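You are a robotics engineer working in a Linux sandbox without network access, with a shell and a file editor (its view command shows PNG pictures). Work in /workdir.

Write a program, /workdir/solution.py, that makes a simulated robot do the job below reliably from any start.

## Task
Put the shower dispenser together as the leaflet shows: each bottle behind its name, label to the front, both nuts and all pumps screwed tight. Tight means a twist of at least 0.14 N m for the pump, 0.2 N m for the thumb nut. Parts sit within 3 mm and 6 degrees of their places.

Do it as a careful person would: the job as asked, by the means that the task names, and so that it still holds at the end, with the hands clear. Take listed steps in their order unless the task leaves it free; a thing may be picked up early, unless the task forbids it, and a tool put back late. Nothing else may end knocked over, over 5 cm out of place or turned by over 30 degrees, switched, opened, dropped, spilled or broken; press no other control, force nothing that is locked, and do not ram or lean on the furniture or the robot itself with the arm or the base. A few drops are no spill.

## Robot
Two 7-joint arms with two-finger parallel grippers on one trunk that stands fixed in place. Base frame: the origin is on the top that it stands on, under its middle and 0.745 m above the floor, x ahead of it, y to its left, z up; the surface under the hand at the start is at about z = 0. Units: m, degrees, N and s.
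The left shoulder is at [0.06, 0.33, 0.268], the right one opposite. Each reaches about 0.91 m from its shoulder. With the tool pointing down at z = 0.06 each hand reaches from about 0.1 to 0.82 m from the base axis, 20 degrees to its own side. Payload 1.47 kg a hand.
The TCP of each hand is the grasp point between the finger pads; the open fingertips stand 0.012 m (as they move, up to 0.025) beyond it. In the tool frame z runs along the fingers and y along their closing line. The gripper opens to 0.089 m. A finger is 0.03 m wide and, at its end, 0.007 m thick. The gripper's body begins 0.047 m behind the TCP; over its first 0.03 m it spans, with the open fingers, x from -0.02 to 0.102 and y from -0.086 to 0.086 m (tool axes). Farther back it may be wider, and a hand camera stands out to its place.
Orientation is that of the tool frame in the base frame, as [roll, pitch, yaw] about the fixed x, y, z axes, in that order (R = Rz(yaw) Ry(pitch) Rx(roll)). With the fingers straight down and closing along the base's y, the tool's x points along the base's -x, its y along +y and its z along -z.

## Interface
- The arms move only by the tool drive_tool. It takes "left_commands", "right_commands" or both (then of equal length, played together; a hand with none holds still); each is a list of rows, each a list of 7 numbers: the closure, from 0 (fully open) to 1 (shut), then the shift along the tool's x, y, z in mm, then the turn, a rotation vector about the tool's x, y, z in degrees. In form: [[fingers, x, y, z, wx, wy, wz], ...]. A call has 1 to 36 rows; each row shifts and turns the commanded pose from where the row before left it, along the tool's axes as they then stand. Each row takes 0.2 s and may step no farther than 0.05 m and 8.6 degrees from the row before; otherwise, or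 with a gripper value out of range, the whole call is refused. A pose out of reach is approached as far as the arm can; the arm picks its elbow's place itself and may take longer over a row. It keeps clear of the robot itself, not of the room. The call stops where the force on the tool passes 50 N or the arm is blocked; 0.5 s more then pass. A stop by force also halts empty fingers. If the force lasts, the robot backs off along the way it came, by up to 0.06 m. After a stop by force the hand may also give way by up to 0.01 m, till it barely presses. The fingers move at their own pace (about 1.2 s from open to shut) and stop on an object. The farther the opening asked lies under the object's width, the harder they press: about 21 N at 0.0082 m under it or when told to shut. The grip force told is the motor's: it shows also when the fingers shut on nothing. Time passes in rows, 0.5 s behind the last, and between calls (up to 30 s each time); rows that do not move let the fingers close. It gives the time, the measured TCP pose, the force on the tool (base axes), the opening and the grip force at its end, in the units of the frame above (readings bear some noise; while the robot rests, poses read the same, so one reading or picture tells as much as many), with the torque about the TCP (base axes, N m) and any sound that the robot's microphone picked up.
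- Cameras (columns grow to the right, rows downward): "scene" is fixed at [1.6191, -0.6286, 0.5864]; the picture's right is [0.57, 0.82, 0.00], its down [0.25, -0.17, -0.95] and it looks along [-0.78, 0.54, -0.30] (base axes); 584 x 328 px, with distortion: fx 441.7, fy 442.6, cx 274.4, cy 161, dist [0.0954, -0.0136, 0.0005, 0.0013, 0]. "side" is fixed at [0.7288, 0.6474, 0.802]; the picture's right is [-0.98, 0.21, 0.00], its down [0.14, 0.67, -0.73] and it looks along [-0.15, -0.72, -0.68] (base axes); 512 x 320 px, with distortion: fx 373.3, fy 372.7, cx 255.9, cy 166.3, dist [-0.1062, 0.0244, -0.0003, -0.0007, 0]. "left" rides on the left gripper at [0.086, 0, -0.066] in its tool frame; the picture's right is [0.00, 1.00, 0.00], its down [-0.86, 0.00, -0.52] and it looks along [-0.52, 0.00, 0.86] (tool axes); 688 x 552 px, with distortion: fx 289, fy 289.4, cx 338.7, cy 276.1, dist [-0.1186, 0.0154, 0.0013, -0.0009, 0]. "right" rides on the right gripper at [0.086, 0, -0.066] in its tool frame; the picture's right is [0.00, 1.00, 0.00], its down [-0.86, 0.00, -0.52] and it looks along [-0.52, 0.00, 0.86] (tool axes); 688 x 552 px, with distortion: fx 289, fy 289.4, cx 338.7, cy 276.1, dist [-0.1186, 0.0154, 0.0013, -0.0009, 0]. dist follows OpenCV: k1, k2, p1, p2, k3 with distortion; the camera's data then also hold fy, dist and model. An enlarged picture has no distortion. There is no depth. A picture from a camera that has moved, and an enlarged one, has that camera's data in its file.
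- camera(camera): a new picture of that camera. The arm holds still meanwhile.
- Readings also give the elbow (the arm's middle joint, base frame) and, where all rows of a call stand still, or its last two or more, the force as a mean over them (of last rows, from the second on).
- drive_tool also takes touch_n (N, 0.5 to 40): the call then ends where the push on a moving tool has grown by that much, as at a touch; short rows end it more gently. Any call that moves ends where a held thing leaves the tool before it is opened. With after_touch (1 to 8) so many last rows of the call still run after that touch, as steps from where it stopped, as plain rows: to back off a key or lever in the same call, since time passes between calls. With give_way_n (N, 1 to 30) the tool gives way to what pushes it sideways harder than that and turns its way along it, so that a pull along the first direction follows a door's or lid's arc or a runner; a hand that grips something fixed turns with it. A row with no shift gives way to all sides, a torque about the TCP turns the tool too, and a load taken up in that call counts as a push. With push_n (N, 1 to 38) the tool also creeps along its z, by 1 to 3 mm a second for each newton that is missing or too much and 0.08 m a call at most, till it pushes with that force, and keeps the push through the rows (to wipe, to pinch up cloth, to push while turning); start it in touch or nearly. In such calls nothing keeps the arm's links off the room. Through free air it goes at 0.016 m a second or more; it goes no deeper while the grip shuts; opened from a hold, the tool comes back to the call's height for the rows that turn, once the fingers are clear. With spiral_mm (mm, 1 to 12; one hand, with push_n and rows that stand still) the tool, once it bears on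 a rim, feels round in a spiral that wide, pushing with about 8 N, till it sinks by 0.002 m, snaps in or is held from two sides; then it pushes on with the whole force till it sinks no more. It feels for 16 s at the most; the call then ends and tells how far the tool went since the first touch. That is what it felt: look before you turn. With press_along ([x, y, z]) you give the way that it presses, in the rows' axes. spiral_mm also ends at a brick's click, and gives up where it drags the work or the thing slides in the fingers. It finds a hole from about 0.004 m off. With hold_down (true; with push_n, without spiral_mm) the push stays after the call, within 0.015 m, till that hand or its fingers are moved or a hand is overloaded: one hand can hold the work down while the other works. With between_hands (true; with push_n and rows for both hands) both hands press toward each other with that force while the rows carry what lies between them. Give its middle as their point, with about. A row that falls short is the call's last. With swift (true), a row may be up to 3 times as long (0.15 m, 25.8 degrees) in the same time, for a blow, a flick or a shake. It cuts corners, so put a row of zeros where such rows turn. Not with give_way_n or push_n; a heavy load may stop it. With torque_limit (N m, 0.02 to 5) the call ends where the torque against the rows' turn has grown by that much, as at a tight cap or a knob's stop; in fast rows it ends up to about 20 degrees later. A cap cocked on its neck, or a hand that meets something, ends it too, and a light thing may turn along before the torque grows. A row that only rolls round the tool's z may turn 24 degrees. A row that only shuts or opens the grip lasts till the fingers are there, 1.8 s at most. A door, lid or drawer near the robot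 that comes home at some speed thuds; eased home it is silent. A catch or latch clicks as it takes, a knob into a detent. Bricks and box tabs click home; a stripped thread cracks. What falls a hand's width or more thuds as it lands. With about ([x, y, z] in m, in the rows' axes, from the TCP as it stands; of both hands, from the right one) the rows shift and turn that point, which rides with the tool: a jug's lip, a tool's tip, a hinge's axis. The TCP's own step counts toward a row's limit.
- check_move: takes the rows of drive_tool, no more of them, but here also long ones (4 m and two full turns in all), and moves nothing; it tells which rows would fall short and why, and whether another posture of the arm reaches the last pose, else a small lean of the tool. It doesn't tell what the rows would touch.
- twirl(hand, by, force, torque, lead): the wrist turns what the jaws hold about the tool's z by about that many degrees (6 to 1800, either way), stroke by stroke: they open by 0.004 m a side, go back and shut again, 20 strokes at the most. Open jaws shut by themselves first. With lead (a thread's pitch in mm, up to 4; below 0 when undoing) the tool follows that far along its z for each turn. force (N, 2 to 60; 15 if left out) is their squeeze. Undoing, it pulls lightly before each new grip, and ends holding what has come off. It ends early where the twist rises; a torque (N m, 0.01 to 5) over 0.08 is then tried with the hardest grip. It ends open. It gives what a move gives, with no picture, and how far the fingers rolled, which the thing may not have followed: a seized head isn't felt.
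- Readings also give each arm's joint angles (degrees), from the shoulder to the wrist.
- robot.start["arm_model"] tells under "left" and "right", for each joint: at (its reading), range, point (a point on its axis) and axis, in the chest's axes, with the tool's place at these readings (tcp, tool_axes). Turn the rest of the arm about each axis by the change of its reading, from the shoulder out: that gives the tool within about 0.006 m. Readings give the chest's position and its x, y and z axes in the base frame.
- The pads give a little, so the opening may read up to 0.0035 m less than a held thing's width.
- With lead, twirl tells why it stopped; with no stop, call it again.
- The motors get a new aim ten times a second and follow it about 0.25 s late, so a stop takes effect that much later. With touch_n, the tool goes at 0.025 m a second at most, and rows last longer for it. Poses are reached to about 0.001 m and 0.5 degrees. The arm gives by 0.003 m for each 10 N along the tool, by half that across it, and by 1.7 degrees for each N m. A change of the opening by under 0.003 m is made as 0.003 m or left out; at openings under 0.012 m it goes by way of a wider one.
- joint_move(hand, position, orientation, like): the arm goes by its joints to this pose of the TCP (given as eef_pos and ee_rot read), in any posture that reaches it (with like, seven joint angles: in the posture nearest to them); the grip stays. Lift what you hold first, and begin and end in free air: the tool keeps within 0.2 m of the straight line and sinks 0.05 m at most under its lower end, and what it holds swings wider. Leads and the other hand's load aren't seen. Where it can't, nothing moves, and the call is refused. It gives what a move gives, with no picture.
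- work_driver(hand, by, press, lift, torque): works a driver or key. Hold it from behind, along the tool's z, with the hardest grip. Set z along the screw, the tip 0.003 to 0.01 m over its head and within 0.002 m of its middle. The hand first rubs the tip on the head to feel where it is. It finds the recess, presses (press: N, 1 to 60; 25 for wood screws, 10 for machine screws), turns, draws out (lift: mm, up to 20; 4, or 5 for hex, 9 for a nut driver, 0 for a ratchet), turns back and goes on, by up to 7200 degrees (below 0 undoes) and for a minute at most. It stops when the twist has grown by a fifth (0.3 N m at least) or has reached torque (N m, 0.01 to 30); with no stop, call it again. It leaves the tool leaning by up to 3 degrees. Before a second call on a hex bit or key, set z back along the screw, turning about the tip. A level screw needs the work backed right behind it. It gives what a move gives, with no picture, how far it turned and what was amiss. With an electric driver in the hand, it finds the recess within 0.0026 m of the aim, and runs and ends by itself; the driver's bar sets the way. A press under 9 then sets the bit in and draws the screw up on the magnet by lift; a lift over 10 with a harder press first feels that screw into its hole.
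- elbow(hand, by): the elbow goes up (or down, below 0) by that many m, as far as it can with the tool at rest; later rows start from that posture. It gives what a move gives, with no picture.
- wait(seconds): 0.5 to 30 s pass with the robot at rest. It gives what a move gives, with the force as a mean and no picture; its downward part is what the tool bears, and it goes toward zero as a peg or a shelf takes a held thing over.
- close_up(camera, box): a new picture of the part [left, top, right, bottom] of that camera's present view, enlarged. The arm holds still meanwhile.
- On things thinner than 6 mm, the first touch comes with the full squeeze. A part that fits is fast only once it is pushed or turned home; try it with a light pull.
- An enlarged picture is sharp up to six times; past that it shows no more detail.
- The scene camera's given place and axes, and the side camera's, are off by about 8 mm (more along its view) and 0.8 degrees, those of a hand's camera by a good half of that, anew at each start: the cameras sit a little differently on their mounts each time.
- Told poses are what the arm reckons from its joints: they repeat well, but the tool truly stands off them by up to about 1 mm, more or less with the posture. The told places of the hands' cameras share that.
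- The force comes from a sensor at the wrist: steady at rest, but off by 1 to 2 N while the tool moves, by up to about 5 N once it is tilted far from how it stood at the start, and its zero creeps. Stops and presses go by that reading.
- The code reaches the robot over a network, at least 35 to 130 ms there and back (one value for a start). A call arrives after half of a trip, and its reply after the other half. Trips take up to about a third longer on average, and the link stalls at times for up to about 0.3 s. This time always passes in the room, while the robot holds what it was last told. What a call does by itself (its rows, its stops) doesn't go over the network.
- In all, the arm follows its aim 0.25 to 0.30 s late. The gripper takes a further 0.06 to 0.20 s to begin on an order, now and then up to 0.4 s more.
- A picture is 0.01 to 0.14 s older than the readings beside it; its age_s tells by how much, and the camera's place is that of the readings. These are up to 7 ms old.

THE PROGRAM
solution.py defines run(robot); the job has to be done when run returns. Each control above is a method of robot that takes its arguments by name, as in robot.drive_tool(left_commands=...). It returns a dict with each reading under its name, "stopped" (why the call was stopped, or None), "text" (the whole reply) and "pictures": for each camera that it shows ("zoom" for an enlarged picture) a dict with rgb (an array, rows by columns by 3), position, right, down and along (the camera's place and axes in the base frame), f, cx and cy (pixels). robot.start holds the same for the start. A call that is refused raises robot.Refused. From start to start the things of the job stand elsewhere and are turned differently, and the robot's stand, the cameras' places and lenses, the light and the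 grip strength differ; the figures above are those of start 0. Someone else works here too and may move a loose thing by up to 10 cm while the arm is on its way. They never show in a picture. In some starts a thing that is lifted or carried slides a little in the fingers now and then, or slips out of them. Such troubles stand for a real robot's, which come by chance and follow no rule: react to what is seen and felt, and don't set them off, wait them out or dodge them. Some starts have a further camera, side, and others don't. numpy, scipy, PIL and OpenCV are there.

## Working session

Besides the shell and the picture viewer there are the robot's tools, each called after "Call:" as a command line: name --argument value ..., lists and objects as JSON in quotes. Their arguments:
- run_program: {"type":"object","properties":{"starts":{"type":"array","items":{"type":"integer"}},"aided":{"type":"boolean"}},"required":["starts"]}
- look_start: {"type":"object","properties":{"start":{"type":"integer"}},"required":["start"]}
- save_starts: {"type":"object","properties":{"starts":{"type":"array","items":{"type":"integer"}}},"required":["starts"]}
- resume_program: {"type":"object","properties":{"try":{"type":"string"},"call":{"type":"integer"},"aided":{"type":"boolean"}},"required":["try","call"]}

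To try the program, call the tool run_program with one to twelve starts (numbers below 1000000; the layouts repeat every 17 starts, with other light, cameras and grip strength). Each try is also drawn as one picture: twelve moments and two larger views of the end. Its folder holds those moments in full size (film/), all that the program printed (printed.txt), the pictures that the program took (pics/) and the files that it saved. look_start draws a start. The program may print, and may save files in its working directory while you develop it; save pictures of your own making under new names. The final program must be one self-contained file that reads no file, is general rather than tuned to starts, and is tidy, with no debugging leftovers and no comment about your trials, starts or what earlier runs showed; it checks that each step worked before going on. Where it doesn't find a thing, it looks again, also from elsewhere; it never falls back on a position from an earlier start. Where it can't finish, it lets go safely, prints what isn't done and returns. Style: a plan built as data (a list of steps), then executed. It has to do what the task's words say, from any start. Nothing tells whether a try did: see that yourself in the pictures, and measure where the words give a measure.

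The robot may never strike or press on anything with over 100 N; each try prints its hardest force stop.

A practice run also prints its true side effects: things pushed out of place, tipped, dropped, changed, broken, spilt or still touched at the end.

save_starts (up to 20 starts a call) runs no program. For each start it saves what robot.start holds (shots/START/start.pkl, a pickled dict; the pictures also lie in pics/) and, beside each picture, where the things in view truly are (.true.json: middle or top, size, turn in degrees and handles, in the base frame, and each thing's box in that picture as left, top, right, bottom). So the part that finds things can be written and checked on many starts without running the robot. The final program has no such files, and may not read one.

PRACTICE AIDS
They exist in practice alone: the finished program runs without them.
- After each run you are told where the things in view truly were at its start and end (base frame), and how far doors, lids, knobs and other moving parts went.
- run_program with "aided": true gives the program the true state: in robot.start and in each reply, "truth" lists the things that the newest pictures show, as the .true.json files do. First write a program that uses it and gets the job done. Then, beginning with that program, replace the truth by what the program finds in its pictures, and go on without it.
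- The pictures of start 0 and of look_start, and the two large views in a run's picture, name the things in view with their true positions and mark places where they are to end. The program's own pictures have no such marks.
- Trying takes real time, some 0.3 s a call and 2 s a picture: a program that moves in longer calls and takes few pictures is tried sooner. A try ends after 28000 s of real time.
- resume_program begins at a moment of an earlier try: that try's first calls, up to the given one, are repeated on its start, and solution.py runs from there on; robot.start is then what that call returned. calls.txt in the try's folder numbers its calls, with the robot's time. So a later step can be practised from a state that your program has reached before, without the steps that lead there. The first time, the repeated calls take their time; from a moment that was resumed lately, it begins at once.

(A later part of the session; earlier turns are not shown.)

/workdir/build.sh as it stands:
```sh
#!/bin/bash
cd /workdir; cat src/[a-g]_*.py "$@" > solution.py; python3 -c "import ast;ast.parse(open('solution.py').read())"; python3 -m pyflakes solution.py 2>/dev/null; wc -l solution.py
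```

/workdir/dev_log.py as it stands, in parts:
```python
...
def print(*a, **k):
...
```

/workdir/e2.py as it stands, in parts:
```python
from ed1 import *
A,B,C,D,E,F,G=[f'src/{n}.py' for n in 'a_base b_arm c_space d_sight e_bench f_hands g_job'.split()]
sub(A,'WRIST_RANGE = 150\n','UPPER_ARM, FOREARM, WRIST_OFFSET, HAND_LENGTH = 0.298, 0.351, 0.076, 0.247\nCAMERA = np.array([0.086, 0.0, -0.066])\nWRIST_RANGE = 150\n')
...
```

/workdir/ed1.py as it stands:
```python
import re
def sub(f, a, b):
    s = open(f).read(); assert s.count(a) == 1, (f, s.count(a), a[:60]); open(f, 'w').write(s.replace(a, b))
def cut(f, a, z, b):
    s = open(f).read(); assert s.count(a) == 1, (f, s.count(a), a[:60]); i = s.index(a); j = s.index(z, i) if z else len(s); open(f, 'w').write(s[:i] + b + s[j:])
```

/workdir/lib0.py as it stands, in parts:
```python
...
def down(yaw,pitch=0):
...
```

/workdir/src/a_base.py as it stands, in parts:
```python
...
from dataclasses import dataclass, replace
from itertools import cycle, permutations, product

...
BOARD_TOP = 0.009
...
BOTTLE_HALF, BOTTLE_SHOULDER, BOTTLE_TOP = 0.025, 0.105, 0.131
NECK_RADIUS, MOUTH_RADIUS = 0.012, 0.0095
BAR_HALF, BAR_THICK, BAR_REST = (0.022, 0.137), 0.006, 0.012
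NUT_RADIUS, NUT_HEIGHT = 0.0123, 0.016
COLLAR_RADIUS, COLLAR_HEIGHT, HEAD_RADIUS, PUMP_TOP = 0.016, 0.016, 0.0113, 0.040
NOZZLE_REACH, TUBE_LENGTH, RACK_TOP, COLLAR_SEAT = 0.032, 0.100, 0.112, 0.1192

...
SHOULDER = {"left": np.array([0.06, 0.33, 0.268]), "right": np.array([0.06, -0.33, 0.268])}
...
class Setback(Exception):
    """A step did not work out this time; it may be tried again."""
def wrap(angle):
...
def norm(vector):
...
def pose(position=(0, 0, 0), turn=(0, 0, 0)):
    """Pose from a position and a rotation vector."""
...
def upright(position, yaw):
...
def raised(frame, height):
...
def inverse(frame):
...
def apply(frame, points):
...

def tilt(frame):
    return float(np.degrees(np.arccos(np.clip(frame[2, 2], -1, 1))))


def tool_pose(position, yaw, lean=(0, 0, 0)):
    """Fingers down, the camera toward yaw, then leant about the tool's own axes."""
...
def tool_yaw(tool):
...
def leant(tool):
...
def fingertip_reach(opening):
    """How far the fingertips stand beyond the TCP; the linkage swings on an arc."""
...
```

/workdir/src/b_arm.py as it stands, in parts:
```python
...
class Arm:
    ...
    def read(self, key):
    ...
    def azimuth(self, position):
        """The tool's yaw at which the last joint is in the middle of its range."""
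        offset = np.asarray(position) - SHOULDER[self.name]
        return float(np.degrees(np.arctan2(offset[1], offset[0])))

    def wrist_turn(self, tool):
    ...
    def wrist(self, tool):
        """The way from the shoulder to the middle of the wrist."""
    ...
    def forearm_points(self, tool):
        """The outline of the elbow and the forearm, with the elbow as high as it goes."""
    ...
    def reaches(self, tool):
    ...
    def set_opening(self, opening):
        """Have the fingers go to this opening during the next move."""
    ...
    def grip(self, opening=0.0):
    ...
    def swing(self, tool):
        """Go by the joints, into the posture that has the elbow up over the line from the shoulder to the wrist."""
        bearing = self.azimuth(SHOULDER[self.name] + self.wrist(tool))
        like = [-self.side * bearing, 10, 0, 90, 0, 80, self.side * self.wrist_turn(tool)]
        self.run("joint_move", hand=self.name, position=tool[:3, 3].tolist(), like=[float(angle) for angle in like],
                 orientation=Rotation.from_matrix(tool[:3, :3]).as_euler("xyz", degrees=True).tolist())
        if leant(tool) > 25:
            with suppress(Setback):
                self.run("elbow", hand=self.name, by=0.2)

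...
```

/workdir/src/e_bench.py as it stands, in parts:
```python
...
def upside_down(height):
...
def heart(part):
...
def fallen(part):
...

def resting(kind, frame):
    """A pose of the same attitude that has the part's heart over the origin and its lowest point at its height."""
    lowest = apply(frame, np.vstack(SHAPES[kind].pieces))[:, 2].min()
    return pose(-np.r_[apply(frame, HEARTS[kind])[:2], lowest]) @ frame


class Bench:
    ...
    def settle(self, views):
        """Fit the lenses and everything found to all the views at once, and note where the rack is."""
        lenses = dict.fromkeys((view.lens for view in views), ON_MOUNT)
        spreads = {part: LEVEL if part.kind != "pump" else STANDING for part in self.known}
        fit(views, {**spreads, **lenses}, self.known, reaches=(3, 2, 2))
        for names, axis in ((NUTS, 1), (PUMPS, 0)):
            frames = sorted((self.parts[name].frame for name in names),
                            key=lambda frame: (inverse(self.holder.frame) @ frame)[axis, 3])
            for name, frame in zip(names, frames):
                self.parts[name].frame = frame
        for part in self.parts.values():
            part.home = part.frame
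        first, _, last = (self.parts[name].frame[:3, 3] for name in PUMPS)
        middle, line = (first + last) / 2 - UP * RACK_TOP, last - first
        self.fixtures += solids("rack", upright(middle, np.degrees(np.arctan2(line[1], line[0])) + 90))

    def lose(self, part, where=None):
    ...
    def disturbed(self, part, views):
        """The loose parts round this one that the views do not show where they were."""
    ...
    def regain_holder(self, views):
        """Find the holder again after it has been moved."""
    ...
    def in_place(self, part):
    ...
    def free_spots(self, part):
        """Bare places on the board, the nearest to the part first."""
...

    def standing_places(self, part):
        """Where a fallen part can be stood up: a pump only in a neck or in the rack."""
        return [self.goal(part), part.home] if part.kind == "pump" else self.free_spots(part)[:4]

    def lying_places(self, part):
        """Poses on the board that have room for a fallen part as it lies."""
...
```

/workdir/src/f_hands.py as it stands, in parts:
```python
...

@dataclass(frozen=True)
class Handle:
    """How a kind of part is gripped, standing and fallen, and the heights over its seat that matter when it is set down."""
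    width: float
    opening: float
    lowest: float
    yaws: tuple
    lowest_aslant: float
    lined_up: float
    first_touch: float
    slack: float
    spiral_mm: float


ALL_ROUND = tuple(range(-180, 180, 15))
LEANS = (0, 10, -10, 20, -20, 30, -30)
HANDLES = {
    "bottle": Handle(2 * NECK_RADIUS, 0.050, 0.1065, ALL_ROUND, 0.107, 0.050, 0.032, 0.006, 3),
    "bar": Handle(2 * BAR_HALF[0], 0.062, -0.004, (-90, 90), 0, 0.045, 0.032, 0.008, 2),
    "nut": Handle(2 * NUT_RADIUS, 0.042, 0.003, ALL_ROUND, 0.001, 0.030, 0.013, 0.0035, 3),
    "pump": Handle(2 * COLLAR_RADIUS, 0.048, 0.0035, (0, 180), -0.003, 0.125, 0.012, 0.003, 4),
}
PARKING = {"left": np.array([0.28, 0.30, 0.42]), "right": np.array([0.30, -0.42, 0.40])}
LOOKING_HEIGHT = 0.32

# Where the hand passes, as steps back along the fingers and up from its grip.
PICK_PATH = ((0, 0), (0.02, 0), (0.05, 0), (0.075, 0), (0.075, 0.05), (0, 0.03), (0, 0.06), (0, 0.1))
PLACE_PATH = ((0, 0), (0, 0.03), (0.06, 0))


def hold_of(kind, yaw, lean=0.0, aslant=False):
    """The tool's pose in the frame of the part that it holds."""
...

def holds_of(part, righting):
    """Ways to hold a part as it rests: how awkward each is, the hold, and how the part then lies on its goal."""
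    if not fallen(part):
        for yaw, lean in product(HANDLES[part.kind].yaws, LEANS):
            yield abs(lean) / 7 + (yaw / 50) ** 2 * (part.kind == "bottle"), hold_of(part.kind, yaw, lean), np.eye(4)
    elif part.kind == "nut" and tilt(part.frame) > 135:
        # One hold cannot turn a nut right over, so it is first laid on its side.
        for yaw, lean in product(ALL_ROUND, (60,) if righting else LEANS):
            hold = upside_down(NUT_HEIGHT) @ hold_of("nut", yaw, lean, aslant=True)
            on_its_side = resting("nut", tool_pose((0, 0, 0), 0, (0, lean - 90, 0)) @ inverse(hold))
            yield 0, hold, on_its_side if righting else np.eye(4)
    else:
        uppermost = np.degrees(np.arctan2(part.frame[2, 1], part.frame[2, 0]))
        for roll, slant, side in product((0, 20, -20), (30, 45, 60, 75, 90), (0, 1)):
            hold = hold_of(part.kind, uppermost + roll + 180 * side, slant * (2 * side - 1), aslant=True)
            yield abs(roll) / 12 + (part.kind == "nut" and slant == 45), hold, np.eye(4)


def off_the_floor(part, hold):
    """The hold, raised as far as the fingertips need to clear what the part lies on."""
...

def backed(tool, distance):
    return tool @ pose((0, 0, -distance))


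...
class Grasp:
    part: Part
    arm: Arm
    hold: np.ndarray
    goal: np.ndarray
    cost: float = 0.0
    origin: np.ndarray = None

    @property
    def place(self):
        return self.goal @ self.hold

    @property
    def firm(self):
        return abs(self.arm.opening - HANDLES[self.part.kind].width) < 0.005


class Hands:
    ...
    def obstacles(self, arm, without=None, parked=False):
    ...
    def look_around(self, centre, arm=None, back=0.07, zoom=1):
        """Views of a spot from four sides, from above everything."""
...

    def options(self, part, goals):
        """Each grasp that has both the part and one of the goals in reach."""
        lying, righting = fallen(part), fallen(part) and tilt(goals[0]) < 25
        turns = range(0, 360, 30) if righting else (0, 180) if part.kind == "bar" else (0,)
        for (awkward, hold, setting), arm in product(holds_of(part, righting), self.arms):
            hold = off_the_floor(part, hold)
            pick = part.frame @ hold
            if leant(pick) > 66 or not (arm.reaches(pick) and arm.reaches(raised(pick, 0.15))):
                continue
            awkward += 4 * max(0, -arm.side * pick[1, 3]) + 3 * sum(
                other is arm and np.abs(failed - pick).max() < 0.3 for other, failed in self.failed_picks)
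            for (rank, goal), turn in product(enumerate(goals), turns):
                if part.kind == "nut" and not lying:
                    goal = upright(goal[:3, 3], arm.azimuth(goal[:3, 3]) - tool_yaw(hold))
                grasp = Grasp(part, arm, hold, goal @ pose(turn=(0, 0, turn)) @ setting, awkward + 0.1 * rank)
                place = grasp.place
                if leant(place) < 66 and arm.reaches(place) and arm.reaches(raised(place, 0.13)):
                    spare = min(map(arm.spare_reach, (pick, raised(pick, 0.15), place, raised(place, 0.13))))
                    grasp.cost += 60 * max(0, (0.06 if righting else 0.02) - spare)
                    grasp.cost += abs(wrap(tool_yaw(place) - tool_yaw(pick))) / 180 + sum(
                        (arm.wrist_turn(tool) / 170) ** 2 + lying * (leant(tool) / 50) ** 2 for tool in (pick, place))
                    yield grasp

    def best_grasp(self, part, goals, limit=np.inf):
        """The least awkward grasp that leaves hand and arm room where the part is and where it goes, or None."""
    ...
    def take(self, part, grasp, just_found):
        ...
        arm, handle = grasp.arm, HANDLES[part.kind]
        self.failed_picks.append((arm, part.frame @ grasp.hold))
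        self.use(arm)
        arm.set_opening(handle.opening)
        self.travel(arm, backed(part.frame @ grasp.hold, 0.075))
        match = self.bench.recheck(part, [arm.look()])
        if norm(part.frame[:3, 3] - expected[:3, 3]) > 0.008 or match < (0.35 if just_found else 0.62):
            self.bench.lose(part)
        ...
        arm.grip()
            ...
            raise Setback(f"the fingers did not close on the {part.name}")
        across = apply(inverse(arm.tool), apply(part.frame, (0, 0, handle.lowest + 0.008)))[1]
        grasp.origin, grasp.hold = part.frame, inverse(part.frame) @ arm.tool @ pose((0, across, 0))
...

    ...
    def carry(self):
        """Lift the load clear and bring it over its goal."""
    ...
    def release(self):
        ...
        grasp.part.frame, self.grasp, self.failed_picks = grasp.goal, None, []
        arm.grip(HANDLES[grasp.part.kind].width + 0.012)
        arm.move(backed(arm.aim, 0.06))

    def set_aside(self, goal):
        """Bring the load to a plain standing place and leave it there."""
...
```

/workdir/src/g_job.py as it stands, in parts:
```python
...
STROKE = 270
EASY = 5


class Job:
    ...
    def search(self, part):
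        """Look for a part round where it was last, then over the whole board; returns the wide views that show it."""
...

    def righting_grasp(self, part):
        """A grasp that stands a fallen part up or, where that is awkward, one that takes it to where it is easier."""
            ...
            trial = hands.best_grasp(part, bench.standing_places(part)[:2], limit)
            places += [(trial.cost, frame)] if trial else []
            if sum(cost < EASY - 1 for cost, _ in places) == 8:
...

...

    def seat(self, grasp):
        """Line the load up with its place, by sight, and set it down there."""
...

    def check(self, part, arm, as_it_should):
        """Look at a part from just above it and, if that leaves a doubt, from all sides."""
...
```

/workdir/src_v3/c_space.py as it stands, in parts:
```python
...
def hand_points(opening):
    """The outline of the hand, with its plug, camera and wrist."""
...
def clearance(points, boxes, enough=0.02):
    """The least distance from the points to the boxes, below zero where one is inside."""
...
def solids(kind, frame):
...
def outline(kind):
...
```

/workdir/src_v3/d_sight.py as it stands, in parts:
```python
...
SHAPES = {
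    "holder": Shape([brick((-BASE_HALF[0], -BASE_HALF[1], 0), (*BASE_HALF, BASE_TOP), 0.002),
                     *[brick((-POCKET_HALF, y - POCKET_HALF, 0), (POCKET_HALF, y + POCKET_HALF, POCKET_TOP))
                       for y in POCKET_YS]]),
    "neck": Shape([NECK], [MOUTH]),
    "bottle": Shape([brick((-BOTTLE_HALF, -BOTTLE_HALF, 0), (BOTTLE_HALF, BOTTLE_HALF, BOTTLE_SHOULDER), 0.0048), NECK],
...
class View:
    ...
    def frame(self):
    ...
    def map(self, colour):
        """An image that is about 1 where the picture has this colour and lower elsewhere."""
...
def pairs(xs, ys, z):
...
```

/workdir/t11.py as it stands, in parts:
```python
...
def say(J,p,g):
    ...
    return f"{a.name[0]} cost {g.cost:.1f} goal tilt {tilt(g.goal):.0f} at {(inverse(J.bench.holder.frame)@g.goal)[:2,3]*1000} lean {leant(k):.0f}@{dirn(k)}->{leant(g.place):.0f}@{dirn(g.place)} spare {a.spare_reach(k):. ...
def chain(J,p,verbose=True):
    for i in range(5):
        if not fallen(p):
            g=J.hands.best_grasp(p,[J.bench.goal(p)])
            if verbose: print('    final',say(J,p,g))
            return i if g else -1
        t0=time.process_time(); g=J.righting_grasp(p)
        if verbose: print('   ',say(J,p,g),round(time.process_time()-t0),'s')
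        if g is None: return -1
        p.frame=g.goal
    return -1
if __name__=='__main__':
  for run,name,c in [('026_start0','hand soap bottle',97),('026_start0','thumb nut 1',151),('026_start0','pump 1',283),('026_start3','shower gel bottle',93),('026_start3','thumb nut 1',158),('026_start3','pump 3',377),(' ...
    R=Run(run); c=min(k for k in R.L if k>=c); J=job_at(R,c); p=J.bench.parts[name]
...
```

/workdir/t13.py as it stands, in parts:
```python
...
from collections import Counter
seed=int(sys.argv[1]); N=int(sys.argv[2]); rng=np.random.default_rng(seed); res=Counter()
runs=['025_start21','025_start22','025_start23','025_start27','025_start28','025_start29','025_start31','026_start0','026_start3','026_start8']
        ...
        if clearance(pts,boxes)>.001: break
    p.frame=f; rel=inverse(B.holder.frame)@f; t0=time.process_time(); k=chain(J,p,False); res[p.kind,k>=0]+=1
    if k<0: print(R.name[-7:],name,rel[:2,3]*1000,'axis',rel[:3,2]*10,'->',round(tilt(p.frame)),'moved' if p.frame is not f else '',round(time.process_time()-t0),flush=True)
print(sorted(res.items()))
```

```bash
cd /workdir && python3 - <<'E'
s=open('t13.py').read()
s=s.replace("    if k<0: print(R.name[-7:],name,","    if k<0: print(why(J,p),R.name[-7:],name,")
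s=s.replace("seed=int",'''def why(J,p):
    B=J.bench; opening=HANDLES[p.kind].opening; pts=hand_points(opening); pts=pts[pts[:,2]<fingertip_reach(opening)-.012]; out=[]
    for (awk,hold,s),arm in product(holds_of(p,False),J.hands.arms):
        pick=p.frame@off_the_floor(p,hold)
        if leant(pick)>66 or not(arm.reaches(pick) and arm.reaches(raised(pick,.15))): continue
        boxes=J.hands.obstacles(arm,p,True)
        allp=np.vstack([apply(raised(backed(pick,b),u),pts) for b,u in PICK_PATH]+[arm.forearm_points(pick)])
        m=min([(clearance(allp,[bx]),i) for i,bx in enumerate(boxes)]); bx=boxes[m[1]]
        out.append((round(m[0]*1000),arm.name[0],(apply(inverse(B.holder.frame),(bx.low+bx.high)/2)*1000).round().astype(int).tolist()))
    if not out: return 'NOREACH'
    best=max(out)
    if best[0]<=2: return f'NOPICK {best}'
    if not fallen(p): return 'NOPLACE-standing'
    lies=p.frame; costs=[]
    for f in list(B.lying_places(p))[::3]:
        p.frame=f; g=J.hands.best_grasp(p,B.standing_places(p)[:2]); costs.append(g.cost if g else 99)
    p.frame=lies
    return f'pick {sorted(set(o[1] for o in out if o[0]>2))} places {len(costs)} best {np.sort(costs)[:3]}'
seed=int''')
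open('t13.py','w').write(s)
E
(timeout 560 python3 t13.py 1 45 > v/mc1.txt & timeout 560 python3 t13.py 2 45 > v/mc2.txt; wait); cat v/mc1.txt v/mc2.txt | cut -c1-150
```

```text
NOPICK (-2, 'l', [45, 270, 56]) start23 pump 2 [ 54.3 195.6] axis [-0.6  9.9 -1. ] -> 96  2
NOPICK (-4, 'r', [0, 0, 64]) start31 locking bar [93.1 -8.1] axis [ 0. -0. 10.] -> 0  0
NOPICK (-23, 'l', [-345, 0, 140]) start28 pump 1 [-64.1 178. ] axis [-9.9  0.7 -1. ] -> 96  4
pick ['l'] places 91 best [6.3 6.4 6.4] start31 pump 3 [114.  140.8] axis [-2.8  9.6 -1. ] -> 96  17
NOPICK (-2, 'r', [0, 0, 65]) _start0 locking bar [100.3 -25.8] axis [ 0. -0. 10.] -> 0  0
pick ['l'] places 91 best [2.3 3.4 4.6] start22 pump 2 [ 44.3 163.9] axis [ 8.9  4.5 -1. ] -> 96  18
NOPICK (2, 'r', [45, 270, 56]) start23 pump 3 [141.6 192. ] axis [ 8.8  4.6 -1. ] -> 96  2
NOPICK (-14, 'r', [45, 270, 56]) start31 pump 2 [-11.5 213.3] axis [ 9.3  3.4 -1. ] -> 96  13
NOPICK (0, 'l', [0, 0, 120]) _start0 pump 2 [ 44.8 154.5] axis [-6.6  7.4 -1. ] -> 96  15
NOPICK (-7, 'r', [0, 122, 137]) start21 pump 3 [ 56.7 182.1] axis [-7.1  7.  -1. ] -> 96  14
pick ['l'] places 108 best [2.9 2.9 2.9] start22 thumb nut 1 [131.6 145. ] axis [9.5 3.2 0. ] -> 90  13
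NOPICK (-6, 'r', [0, -122, 59]) start27 shower gel bottle [  54.7 -260.7] axis [-7.5  6.7  0. ] -> 90  3
NOPICK (-24, 'l', [-312, 0, 100]) start28 pump 1 [-96.4 342.7] axis [-2.6 -9.6 -1. ] -> 96  5
NOPICK (-26, 'r', [-312, 0, 100]) start23 shower gel bottle [ -40.6 -148.4] axis [-5.4 -8.4 -0. ] -> 90  9
[(('bar', False), 2), (('bar', True), 5), (('bottle', False), 2), (('bottle', True), 13), (('nut', False), 1), (('nut', True), 7), (('pump', False), 9
NOPICK (1, 'r', [0, 0, 120]) start21 pump 2 [  1.2 169.8] axis [-5.6  8.2 -1. ] -> 96  13
NOPICK (-3, 'r', [0, -70, 64]) start23 locking bar [ 94.5 -13.9] axis [-0. -0. 10.] -> 0  0
NOPICK (-1, 'r', [0, 0, 120]) start28 thumb nut 2 [-64.  199.2] axis [ 6.2 -2.6  7.4] -> 42  9
pick ['l'] places 10 best [2.8 2.8 2.9] start31 thumb nut 1 [ 92.2 200.1] axis [ -0.   0. -10.] -> 180  5
pick ['l'] places 90 best [2.9 2.9 3.1] start28 pump 1 [155.9 395.6] axis [-9.8 -1.6 -1. ] -> 96  9
NOPICK (-16, 'r', [-312, 0, 100]) start31 shower gel bottle [ -73.2 -303.1] axis [-1.7  9.9  0. ] -> 90  4
pick ['l'] places 108 best [2.9 3.  3. ] _start0 thumb nut 1 [115.9 165.8] axis [-2.4  9.7  0. ] -> 90  13
NOREACH _start3 hand soap bottle [ 152.9 -257.9] axis [ 9.4  3.5 -0. ] -> 90  1
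NOPICK (-7, 'r', [0, -70, 64]) start21 locking bar [ 85.  -18.8] axis [ 0.  0. 10.] -> 0  0
NOPICK (-6, 'r', [0, -122, 59]) start28 shower gel bottle [ -55.9 -270.5] axis [-1.4  9.9  0. ] -> 90  4
NOPICK (-11, 'r', [0, 70, 65]) _start0 pump 2 [-53.8 183.8] axis [-8.9 -4.5 -1. ] -> 96  14
NOPICK (-10, 'l', [45, 270, 56]) _start8 pump 2 [-20.2 205.9] axis [ 6.3  7.7 -1. ] -> 96  12
NOPICK (-3, 'r', [-312, 0, 100]) start22 shower gel bottle [  46.1 -188.7] axis [-9.9  1.3  0. ] -> 90  5
NOPICK (-6, 'r', [0, 122, 137]) start27 pump 2 [ 21.  199.5] axis [-9.9  0.9 -1. ] -> 96  8
NOPICK (-13, 'l', [-312, 0, 100]) start31 pump 2 [-56.7 358.3] axis [-8.3 -5.4 -1. ] -> 96  13
NOPICK (-12, 'l', [45, 271, 56]) _start0 thumb nut 2 [ -5.  216.9] axis [ 4.6  8.9 -0. ] -> 90  9
NOPICK (-14, 'l', [45, 269, 57]) _start3 pump 3 [187.2 311.5] axis [ 6.1 -7.8 -1. ] -> 96  12
pick ['l'] places 89 best [5.3 5.6 6. ] start21 pump 3 [151.7 199.2] axis [ 9.9 -0.4 -1. ] -> 96  17
NOPICK (-2, 'r', [0, 0, 120]) start23 pump 3 [ 95.8 187.7] axis [-6.1  7.8 -1. ] -> 96  3
[(('bar', False), 2), (('bar', True), 3), (('bottle', False), 4), (('bottle', True), 8), (('nut', False), 4), (('nut', True), 9), (('pump', False), 9)
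```

```bash
cd /workdir && cat > e3.py <<'E'
from ed1 import *
A,B,C,D,E,F,G=[f'src/{n}.py' for n in 'a_base b_arm c_space d_sight e_bench f_hands g_job'.split()]
sub(A,'def tilt(frame):','''def bearing(vector):
    return float(np.degrees(np.arctan2(vector[1], vector[0])))


def tilt(frame):''')
sub(B,'''        offset = np.asarray(position) - SHOULDER[self.name]
        return float(np.degrees(np.arctan2(offset[1], offset[0])))
''','''        return bearing(position - SHOULDER[self.name])
''')
sub(B,'''        bearing = self.azimuth(SHOULDER[self.name] + self.wrist(tool))
        like = [-self.side * bearing, 10''','''        like = [-self.side * bearing(self.wrist(tool)), 10''')
sub(E,'upright(middle, np.degrees(np.arctan2(line[1], line[0])) + 90)','upright(middle, bearing(line) + 90)')
sub(E,'def resting(kind','''def overturned(part):
    return part.kind == "nut" and tilt(part.frame) > 135


def resting(kind''')
cut(E,'    def standing_places',None,'''    def next_places(self, part):
        """Where the part is to go next: to its goal or, if it has fallen, somewhere to stand."""
        if not fallen(part):
            return [self.goal(part)]
        return [self.goal(part), part.home] if part.kind == "pump" else self.free_spots(part)[:3]

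    def resting_places(self, part):
        """Poses that have room for the part in the attitude in which it rests now."""
        if part.kind in ("bar", "pump") and not fallen(part):
            return [part.home]
        boxes, places = self.obstacles(without=part) + solids("bar", self.parts["locking bar"].home), []
        for spot, turn in product(self.free_spots(part), (0,) if overturned(part) else range(0, 360, 30)):
            frame = spot @ pose(turn=(0, 0, turn)) @ resting(part.kind, part.frame)
            points = apply(frame, outline(part.kind))
            points[:, 2] = np.maximum(points[:, 2], BOARD_TOP + 0.015)
            places += [frame] * (clearance(points, boxes) > 0.012)
        return places
''')
cut(F,'@dataclass(frozen=True)\nclass Handle','PARKING =','''@dataclass(frozen=True)
class Handle:
    """How a kind of part is gripped, and the heights over its seat that matter when it is set down."""
    width: float
    play: float
    lowest: float
    lowest_aslant: float
    lined_up: float
    first_touch: float
    slack: float
    spiral_mm: float


HANDLES = {
    "bottle": Handle(2 * NECK_RADIUS, 0.026, 0.1065, 0.107, 0.050, 0.032, 0.006, 3),
    "bar": Handle(2 * BAR_HALF[0], 0.018, -0.004, 0, 0.045, 0.032, 0.008, 2),
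    "nut": Handle(2 * NUT_RADIUS, 0.017, 0.003, 0.001, 0.030, 0.013, 0.0035, 3),
    "pump": Handle(2 * COLLAR_RADIUS, 0.016, 0.0035, -0.003, 0.125, 0.012, 0.003, 4),
}
ALL_ROUND = tuple(range(-180, 180, 15))
GRIP_YAWS = {"bottle": ALL_ROUND, "bar": (-90, 90), "nut": ALL_ROUND, "pump": (0, 180)}
LEANS = (0, 10, -10, 20, -20, 30, -30)

# Further places by which a lying part can be shifted, each with the width there.
SPARE_GRIPS = {
    "bottle": [((0, 0, z), 2 * BOTTLE_HALF) for z in (0.025, 0.055, 0.085)],
    "bar": [((0, y, 0.002), 2 * BAR_HALF[0]) for y in (-0.115, 0.115)],
    "nut": [((0, 0, NUT_HEIGHT / 2), NUT_HEIGHT)],
    "pump": [((0, 0, z), 2 * TUBE_RADIUS) for z in (-0.025, -0.05, -0.07)],
}
''')
sub(A,'NOZZLE_REACH, TUBE_LENGTH, RACK_TOP, COLLAR_SEAT = 0.032, 0.100, 0.112, 0.1192','NOZZLE_REACH, TUBE_RADIUS, TUBE_LENGTH = 0.032, 0.003, 0.100\nRACK_TOP, COLLAR_SEAT = 0.112, 0.1192')
cut(F,'def holds_of','def backed','''def holds_of(part, shifting):
    """Ways to hold a part as it rests: how awkward each is, the hold, and the width between the fingers."""
    kind, width = part.kind, HANDLES[part.kind].width
    if not fallen(part):
        for yaw, lean in product(GRIP_YAWS[kind], LEANS):
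            yield abs(lean) / 7 + (yaw / 50) ** 2 * (kind == "bottle"), hold_of(kind, yaw, lean), width
    elif overturned(part):
        for yaw, lean in product(ALL_ROUND, LEANS if shifting else (60,)):
            yield 0, upside_down(NUT_HEIGHT) @ hold_of(kind, yaw, lean, aslant=True), width
    else:
        for roll, slant, side in product((0, 20, -20), (30, 45, 60, 75, 90), (0, 1)):
            hold = hold_of(kind, bearing(part.frame[2]) + roll + 180 * side, slant * (2 * side - 1), aslant=True)
            yield abs(roll) / 12 + (kind == "nut" and slant == 45), hold, width
    lengthwise = part.frame[:3, 1 if kind == "bar" else 2]
    if shifting and abs(lengthwise[2]) < 0.4:
        for (point, width), turn, lean in product(SPARE_GRIPS[kind], (0, 180), LEANS):
            tool = tool_pose(apply(part.frame, point), bearing(lengthwise) + turn + 90 * (kind == "nut"), (0, lean, 0))
            yield 1.5, inverse(part.frame) @ backed(tool, fingertip_reach(width) - 0.006), width


def off_the_floor(part, hold, width):
    """The hold, raised as far as the fingertips need to clear what the part lies on."""
    floor = apply(part.frame, np.vstack(SHAPES[part.kind].pieces))[:, 2].min()
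    if not fallen(part):
        floor = min(floor, BOARD_TOP)
    tips = apply(part.frame @ hold, pairs((-0.015, 0.015), (-width / 2 - 0.007, width / 2 + 0.007), fingertip_reach(width)))
    return inverse(part.frame) @ raised(part.frame @ hold, max(0, floor + 0.001 - tips[:, 2].min()))


@cache
def hand_above_tips(opening):
    points = hand_points(opening)
    return points[points[:, 2] < fingertip_reach(opening) - 0.012]


''')
sub(A,'from itertools import','from functools import cache\nfrom itertools import')
sub(F,'    hold: np.ndarray\n    goal: np.ndarray\n    cost: float = 0.0\n','    hold: np.ndarray\n    width: float\n    goal: np.ndarray\n    cost: float\n')
sub(F,'''        return abs(self.arm.opening - HANDLES[self.part.kind].width) < 0.005
''','''        return max(self.width - 0.005, 0.001) < self.arm.opening < self.width + 0.005

    @property
    def opening(self):
        return self.width + HANDLES[self.part.kind].play
''')
cut(F,'    def options','        self.failed_picks.append','''    def options(self, part, goals, shifting):
        """Each grasp that has both the part and one of the goals in reach."""
        lying, righting = fallen(part), fallen(part) and not shifting
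        turns = range(0, 360, 30) if righting else (0, 180) if part.kind == "bar" else (0,)
        for (awkward, hold, width), arm in product(holds_of(part, shifting), self.arms):
            hold, setting = off_the_floor(part, hold, width), np.eye(4)
            pick = part.frame @ hold
            if leant(pick) > 66 or not (arm.reaches(pick) and arm.reaches(raised(pick, 0.15))):
                continue
            if righting and overturned(part):
                # One hold cannot turn a nut right over, so it is first laid on its side.
                setting = resting("nut", tool_pose((0, 0, 0), 0, (0, -30, 0)) @ inverse(hold))
            awkward += 4 * max(0, -arm.side * pick[1, 3]) + 3 * sum(
                other is arm and np.abs(failed - pick).max() < 0.3 for other, failed in self.failed_picks)
            for (rank, goal), turn in product(enumerate(goals), turns):
                if part.kind == "nut" and not lying:
                    goal = upright(goal[:3, 3], arm.azimuth(goal[:3, 3]) - tool_yaw(hold))
                grasp = Grasp(part, arm, hold, width, goal @ pose(turn=(0, 0, turn)) @ setting, awkward + 0.1 * rank)
                place = grasp.place
                if leant(place) < 66 and arm.reaches(place) and arm.reaches(raised(place, 0.13)):
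                    spare = min(map(arm.spare_reach, (pick, raised(pick, 0.15), place, raised(place, 0.13))))
                    grasp.cost += 60 * max(0, (0.06 if righting else 0.02) - spare)
                    grasp.cost += abs(wrap(tool_yaw(place) - tool_yaw(pick))) / 180 + sum(
                        (arm.wrist_turn(tool) / 170) ** 2 + lying * (leant(tool) / 50) ** 2 for tool in (pick, place))
                    yield grasp

    def best_grasp(self, part, goals, shifting=False, limit=np.inf):
        """The least awkward grasp that leaves hand and arm room where the part is and where it goes, or None."""
        boxes = {arm: self.obstacles(arm, part, parked=True) for arm in self.arms}
        best, rooms = None, {}

        def room_along(grasp, tool, path):
            arm, key = grasp.arm, (grasp.arm, tool.tobytes())
            if key not in rooms:
                rooms[key] = clearance(arm.forearm_points(tool), boxes[arm], 0.012) if fallen(part) else 0.012
                for back, up in path:
                    if rooms[key] > 0.002:
                        points = apply(raised(backed(tool, back), up), hand_above_tips(grasp.opening))
                        rooms[key] = clearance(points, boxes[arm], rooms[key])
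            return rooms[key]

        for grasp in sorted(self.options(part, goals, shifting), key=lambda grasp: grasp.cost):
            if grasp.cost >= limit:
                break
            room = room_along(grasp, part.frame @ grasp.hold, PICK_PATH)
            if room > 0.002:
                room = min(room, room_along(grasp, grasp.place, PLACE_PATH))
                grasp.cost += (0.012 - room) * 400
            if room > 0.002 and grasp.cost < limit:
                best, limit = grasp, grasp.cost
        return best

    def shifting_grasp(self, part, limit):
        """A grasp that shifts the part to where its next move is less awkward than the limit, or toward there."""
        if not self.best_grasp(part, [raised(part.frame, 0.1)], shifting=True):
            return None
        rests, places, better = part.frame, self.bench.resting_places(part), []
        for part.frame in places:
            trial = self.best_grasp(part, self.bench.next_places(part)[:2], limit=limit)
            better += [trial and (trial.cost, part.frame)] * bool(trial)
            if sum(cost < EASY - 1 for cost, _ in better) == 8:
                break
        part.frame = rests
        if not better:
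            return None
        goals = [frame for _, frame in sorted(better, key=lambda place: place[0])[:12]]

        def way_left(frame):
            return norm((frame - goals[0])[:2, 3])

        halfway = sorted((frame for frame in places if way_left(frame) < way_left(rests) - 0.08), key=way_left)
        return (self.best_grasp(part, goals, shifting=True)
                or self.best_grasp(part, halfway[::len(halfway) // 60 + 1], shifting=True))

    def take(self, grasp):
        """Pick the part up from where it is seen to be just before."""
        part, arm, expected = grasp.part, grasp.arm, grasp.part.frame
''')
sub(F,'better += [trial and (trial.cost, part.frame)] * bool(trial)','better += [(trial.cost, part.frame)] if trial else []')
sub(F,'        for part.frame in places:\n','        for frame in places:\n            part.frame = frame\n')
sub(F,'(trial.cost, part.frame)','(trial.cost, frame)')
sub(F,'arm.set_opening(handle.opening)','arm.set_opening(grasp.opening)')
sub(F,'match < (0.35 if just_found else 0.62)','match < (0.62 if part.last_seen is None else 0.35)')
sub(F,'apply(inverse(arm.tool), apply(part.frame, (0, 0, handle.lowest + 0.008)))[1]','apply(inverse(arm.tool), heart(part))[1]')
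sub(F,'arm.grip(HANDLES[grasp.part.kind].width + 0.012)','arm.grip(grasp.width + 0.012)')
sub(F,'LOOKING_HEIGHT = 0.32\n','LOOKING_HEIGHT = 0.32\nEASY = 5\n')
sub(G,'EASY = 5\n','')
cut(G,'    def righting_grasp','    def seat','''    def grasp_for_goal(self, part):
        """A grasp that takes the part to its goal. If it is hemmed in or has fallen, it is first shifted or stood up."""
        bench, hands = self.bench, self.hands
        for _ in range(7):
            grasp = hands.best_grasp(part, bench.next_places(part))
            if grasp and not fallen(part):
                return grasp
            if not grasp or grasp.cost > EASY:
                grasp = hands.shifting_grasp(part, grasp.cost - 2 if grasp else np.inf) or grasp
            if not grasp:
                break
            hands.take(grasp)
            hands.set_aside(grasp.goal)
            self.search(part)
        bench.lose(part)
        raise Setback(f"no hand can get the {part.name} to its place")

    def fit_part(self, name):
        """Bring a part to its place: a bottle into its pocket, the bar, a nut or a pump onto its thread."""
        bench, hands, part = self.bench, self.hands, self.bench.parts[name]
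        if bench.holder_in_doubt:
            bench.regain_holder(hands.look_around(bench.holder.frame[:3, 3]))
        if part.frame is None:
            for other in bench.disturbed(part, self.search(part)):
                self.search(other)
        if not bench.in_place(part):
            grasp, part.screwed = self.grasp_for_goal(part), 0.0
            hands.take(grasp)
            hands.carry()
            self.seat(grasp)
            hands.release()
            self.check(part, grasp.arm, bench.in_place)
        bench.fitted.add(part)

''')
s=open('t11.py').read(); i=s.index('def chain'); j=s.index("if __name__")
s=s[:i]+'''def chain(J,p,verbose=True):
    H=J.hands
    for i in range(7):
        t0=time.process_time(); g=H.best_grasp(p,J.bench.next_places(p))
        if g and not fallen(p):
            if verbose: print('    final',say(J,p,g))
            return i
        if not g or g.cost>EASY: g=H.shifting_grasp(p,g.cost-2 if g else np.inf) or g
        if verbose: print('   ',say(J,p,g),g and g.width,round(time.process_time()-t0),'s')
        if g is None: return -1
        p.frame=g.goal
    return -1
'''+s[j:]
open('t11.py','w').write(s)
s=open('t13.py').read()
s=s.replace('opening=HANDLES[p.kind].opening; pts=hand_points(opening); pts=pts[pts[:,2]<fingertip_reach(opening)-.012]; ','').replace('(awk,hold,s),arm in product(holds_of(p,False)','(awk,hold,w),arm in product(holds_of(p,True)').replace('off_the_floor(p,hold)','off_the_floor(p,hold,w); pts=hand_above_tips(w+HANDLES[p.kind].play)').replace('lying_places','resting_places').replace('standing_places','next_places').replace("res[p.kind,k>=0]+=1","res[p.kind[:3],k]+=1")
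open('t13.py','w').write(s)
E
python3 e3.py && ./build.sh && (timeout 570 python3 t13.py 1 45 > v/mc1.txt 2>&1 & timeout 570 python3 t13.py 2 45 > v/mc2.txt 2>&1; wait); cat v/mc1.txt v/mc2.txt | cut -c1-330
```

```text
1736 solution.py
pick ['l', 'r'] places 88 best [0.5 0.6 0.6] start29 thumb nut 2 [ 21.3 178. ] axis [-5.8 -3.4  7.4] -> 42  12
pick ['l'] places 92 best [4.5 4.5 4.5] _start8 pump 2 [115.2  99.3] axis [-7.3  6.8 -1. ] -> 96 moved 33
NOPICK (-1, 'r', [0, 0, 120]) start28 pump 1 [-64.1 178. ] axis [-9.9  0.7 -1. ] -> 96  1
pick ['r'] places 91 best [6.3 6.6 6.6] start31 pump 3 [114.  140.8] axis [-2.8  9.6 -1. ] -> 96 moved 96
pick ['l'] places 91 best [2.3 3.4 4.6] start22 pump 2 [ 44.3 163.9] axis [ 8.9  4.5 -1. ] -> 96  20
NOPICK (0, 'r', [45, 270, 56]) start31 pump 2 [-11.5 213.3] axis [ 9.3  3.4 -1. ] -> 96  1
pick ['l'] places 9 best [2.9 2.9 3. ] _start3 thumb nut 1 [59.7 86.3] axis [  0.   0. -10.] -> 180  8
pick ['l'] places 91 best [3.2 6.3 6.4] start21 pump 3 [ 56.7 182.1] axis [-7.1  7.  -1. ] -> 96 moved 35
NOPICK (-8, 'l', [-312, 0, 100]) start28 pump 1 [-96.4 342.7] axis [-2.6 -9.6 -1. ] -> 96  1
NOPICK (-3, 'r', [0, -122, 59]) start23 shower gel bottle [ -40.6 -148.4] axis [-5.4 -8.4 -0. ] -> 90  2
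[(('bar', 0), 5), (('bar', 1), 2), (('bot', -1), 1), (('bot', 1), 7), (('bot', 2), 6), (('bot', 3), 1), (('nut', -1), 2), (('nut', 2), 4), (('nut', 3), 2), (('pum', -1), 7), (('pum', 1), 2), (('pum', 2), 6)]
NOPICK (1, 'r', [0, 0, 120]) start21 pump 2 [  1.2 169.8] axis [-5.6  8.2 -1. ] -> 96  2
NOPICK (-1, 'r', [0, 0, 120]) start28 thumb nut 2 [-64.  199.2] axis [ 6.2 -2.6  7.4] -> 42  1
pick ['l'] places 10 best [2.8 2.8 2.9] start31 thumb nut 1 [ 92.2 200.1] axis [ -0.   0. -10.] -> 180  6
NOPICK (-16, 'r', [-312, 0, 100]) start31 shower gel bottle [ -73.2 -303.1] axis [-1.7  9.9  0. ] -> 90  1
pick ['l'] places 108 best [2.9 3.  3. ] _start0 thumb nut 1 [115.9 165.8] axis [-2.4  9.7  0. ] -> 90  14
NOPICK (-6, 'r', [0, -122, 59]) start28 shower gel bottle [ -55.9 -270.5] axis [-1.4  9.9  0. ] -> 90  2
NOPICK (-1, 'r', [45, 271, 56]) _start0 pump 2 [-53.8 183.8] axis [-8.9 -4.5 -1. ] -> 96  1
pick ['l'] places 90 best [4.1 4.4 4.6] _start8 pump 2 [-20.2 205.9] axis [ 6.3  7.7 -1. ] -> 96 moved 31
NOPICK (-5, 'l', [45, 270, 57]) start27 pump 2 [ 21.  199.5] axis [-9.9  0.9 -1. ] -> 96  1
pick ['l'] places 89 best [4.3 4.3 4.3] start31 pump 2 [-56.7 358.3] axis [-8.3 -5.4 -1. ] -> 96 moved 32
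NOPICK (-12, 'l', [45, 271, 56]) _start0 thumb nut 2 [ -5.  216.9] axis [ 4.6  8.9 -0. ] -> 90  1
pick ['l'] places 89 best [5.3 5.6 6. ] start21 pump 3 [151.7 199.2] axis [ 9.9 -0.4 -1. ] -> 96  5
[(('bar', 0), 3), (('bar', 1), 2), (('bot', -1), 2), (('bot', 1), 2), (('bot', 2), 8), (('nut', -1), 4), (('nut', 0), 1), (('nut', 1), 2), (('nut', 2), 3), (('nut', 3), 3), (('pum', -1), 6), (('pum', 1), 1), (('pum', 2), 6), (('pum', 3), 1), (('pum', 5), 1)]
```

```bash
cd /workdir && ls && wc -l src/*.py && cat build.sh
```

```text
ba0.py
build.sh
c004.npy
dd.py
dev_drop.py
dev_exp1.py
dev_exp2.py
dev_log.py
dev_noscrew.py
dev_truth_bench.py
e2.py
e3.py
ed1.py
falls.py
fk.py
lg.sh
lib0.py
lib1.py
m1.py
m2.py
m3.py
mock.py
mont.py
off.py
pics
runs
shots
solution.py
src
src_v1
src_v2
src_v3
st1.py
start0
t1.py
t10.py
t11.py
t12.py
t13.py
t2.py
t3.py
t4.py
t5.py
t6.py
t7.py
t8.py
t9.py
truth_tab.py
v
vh.py
  130 src/a_base.py
  196 src/b_arm.py
   85 src/c_space.py
  350 src/d_sight.py
  316 src/e_bench.py
  395 src/f_hands.py
  264 src/g_job.py
 1736 total
#!/bin/bash
cd /workdir; cat src/[a-g]_*.py "$@" > solution.py; python3 -c "import ast;ast.parse(open('solution.py').read())"; python3 -m pyflakes solution.py 2>/dev/null; wc -l solution.py
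```

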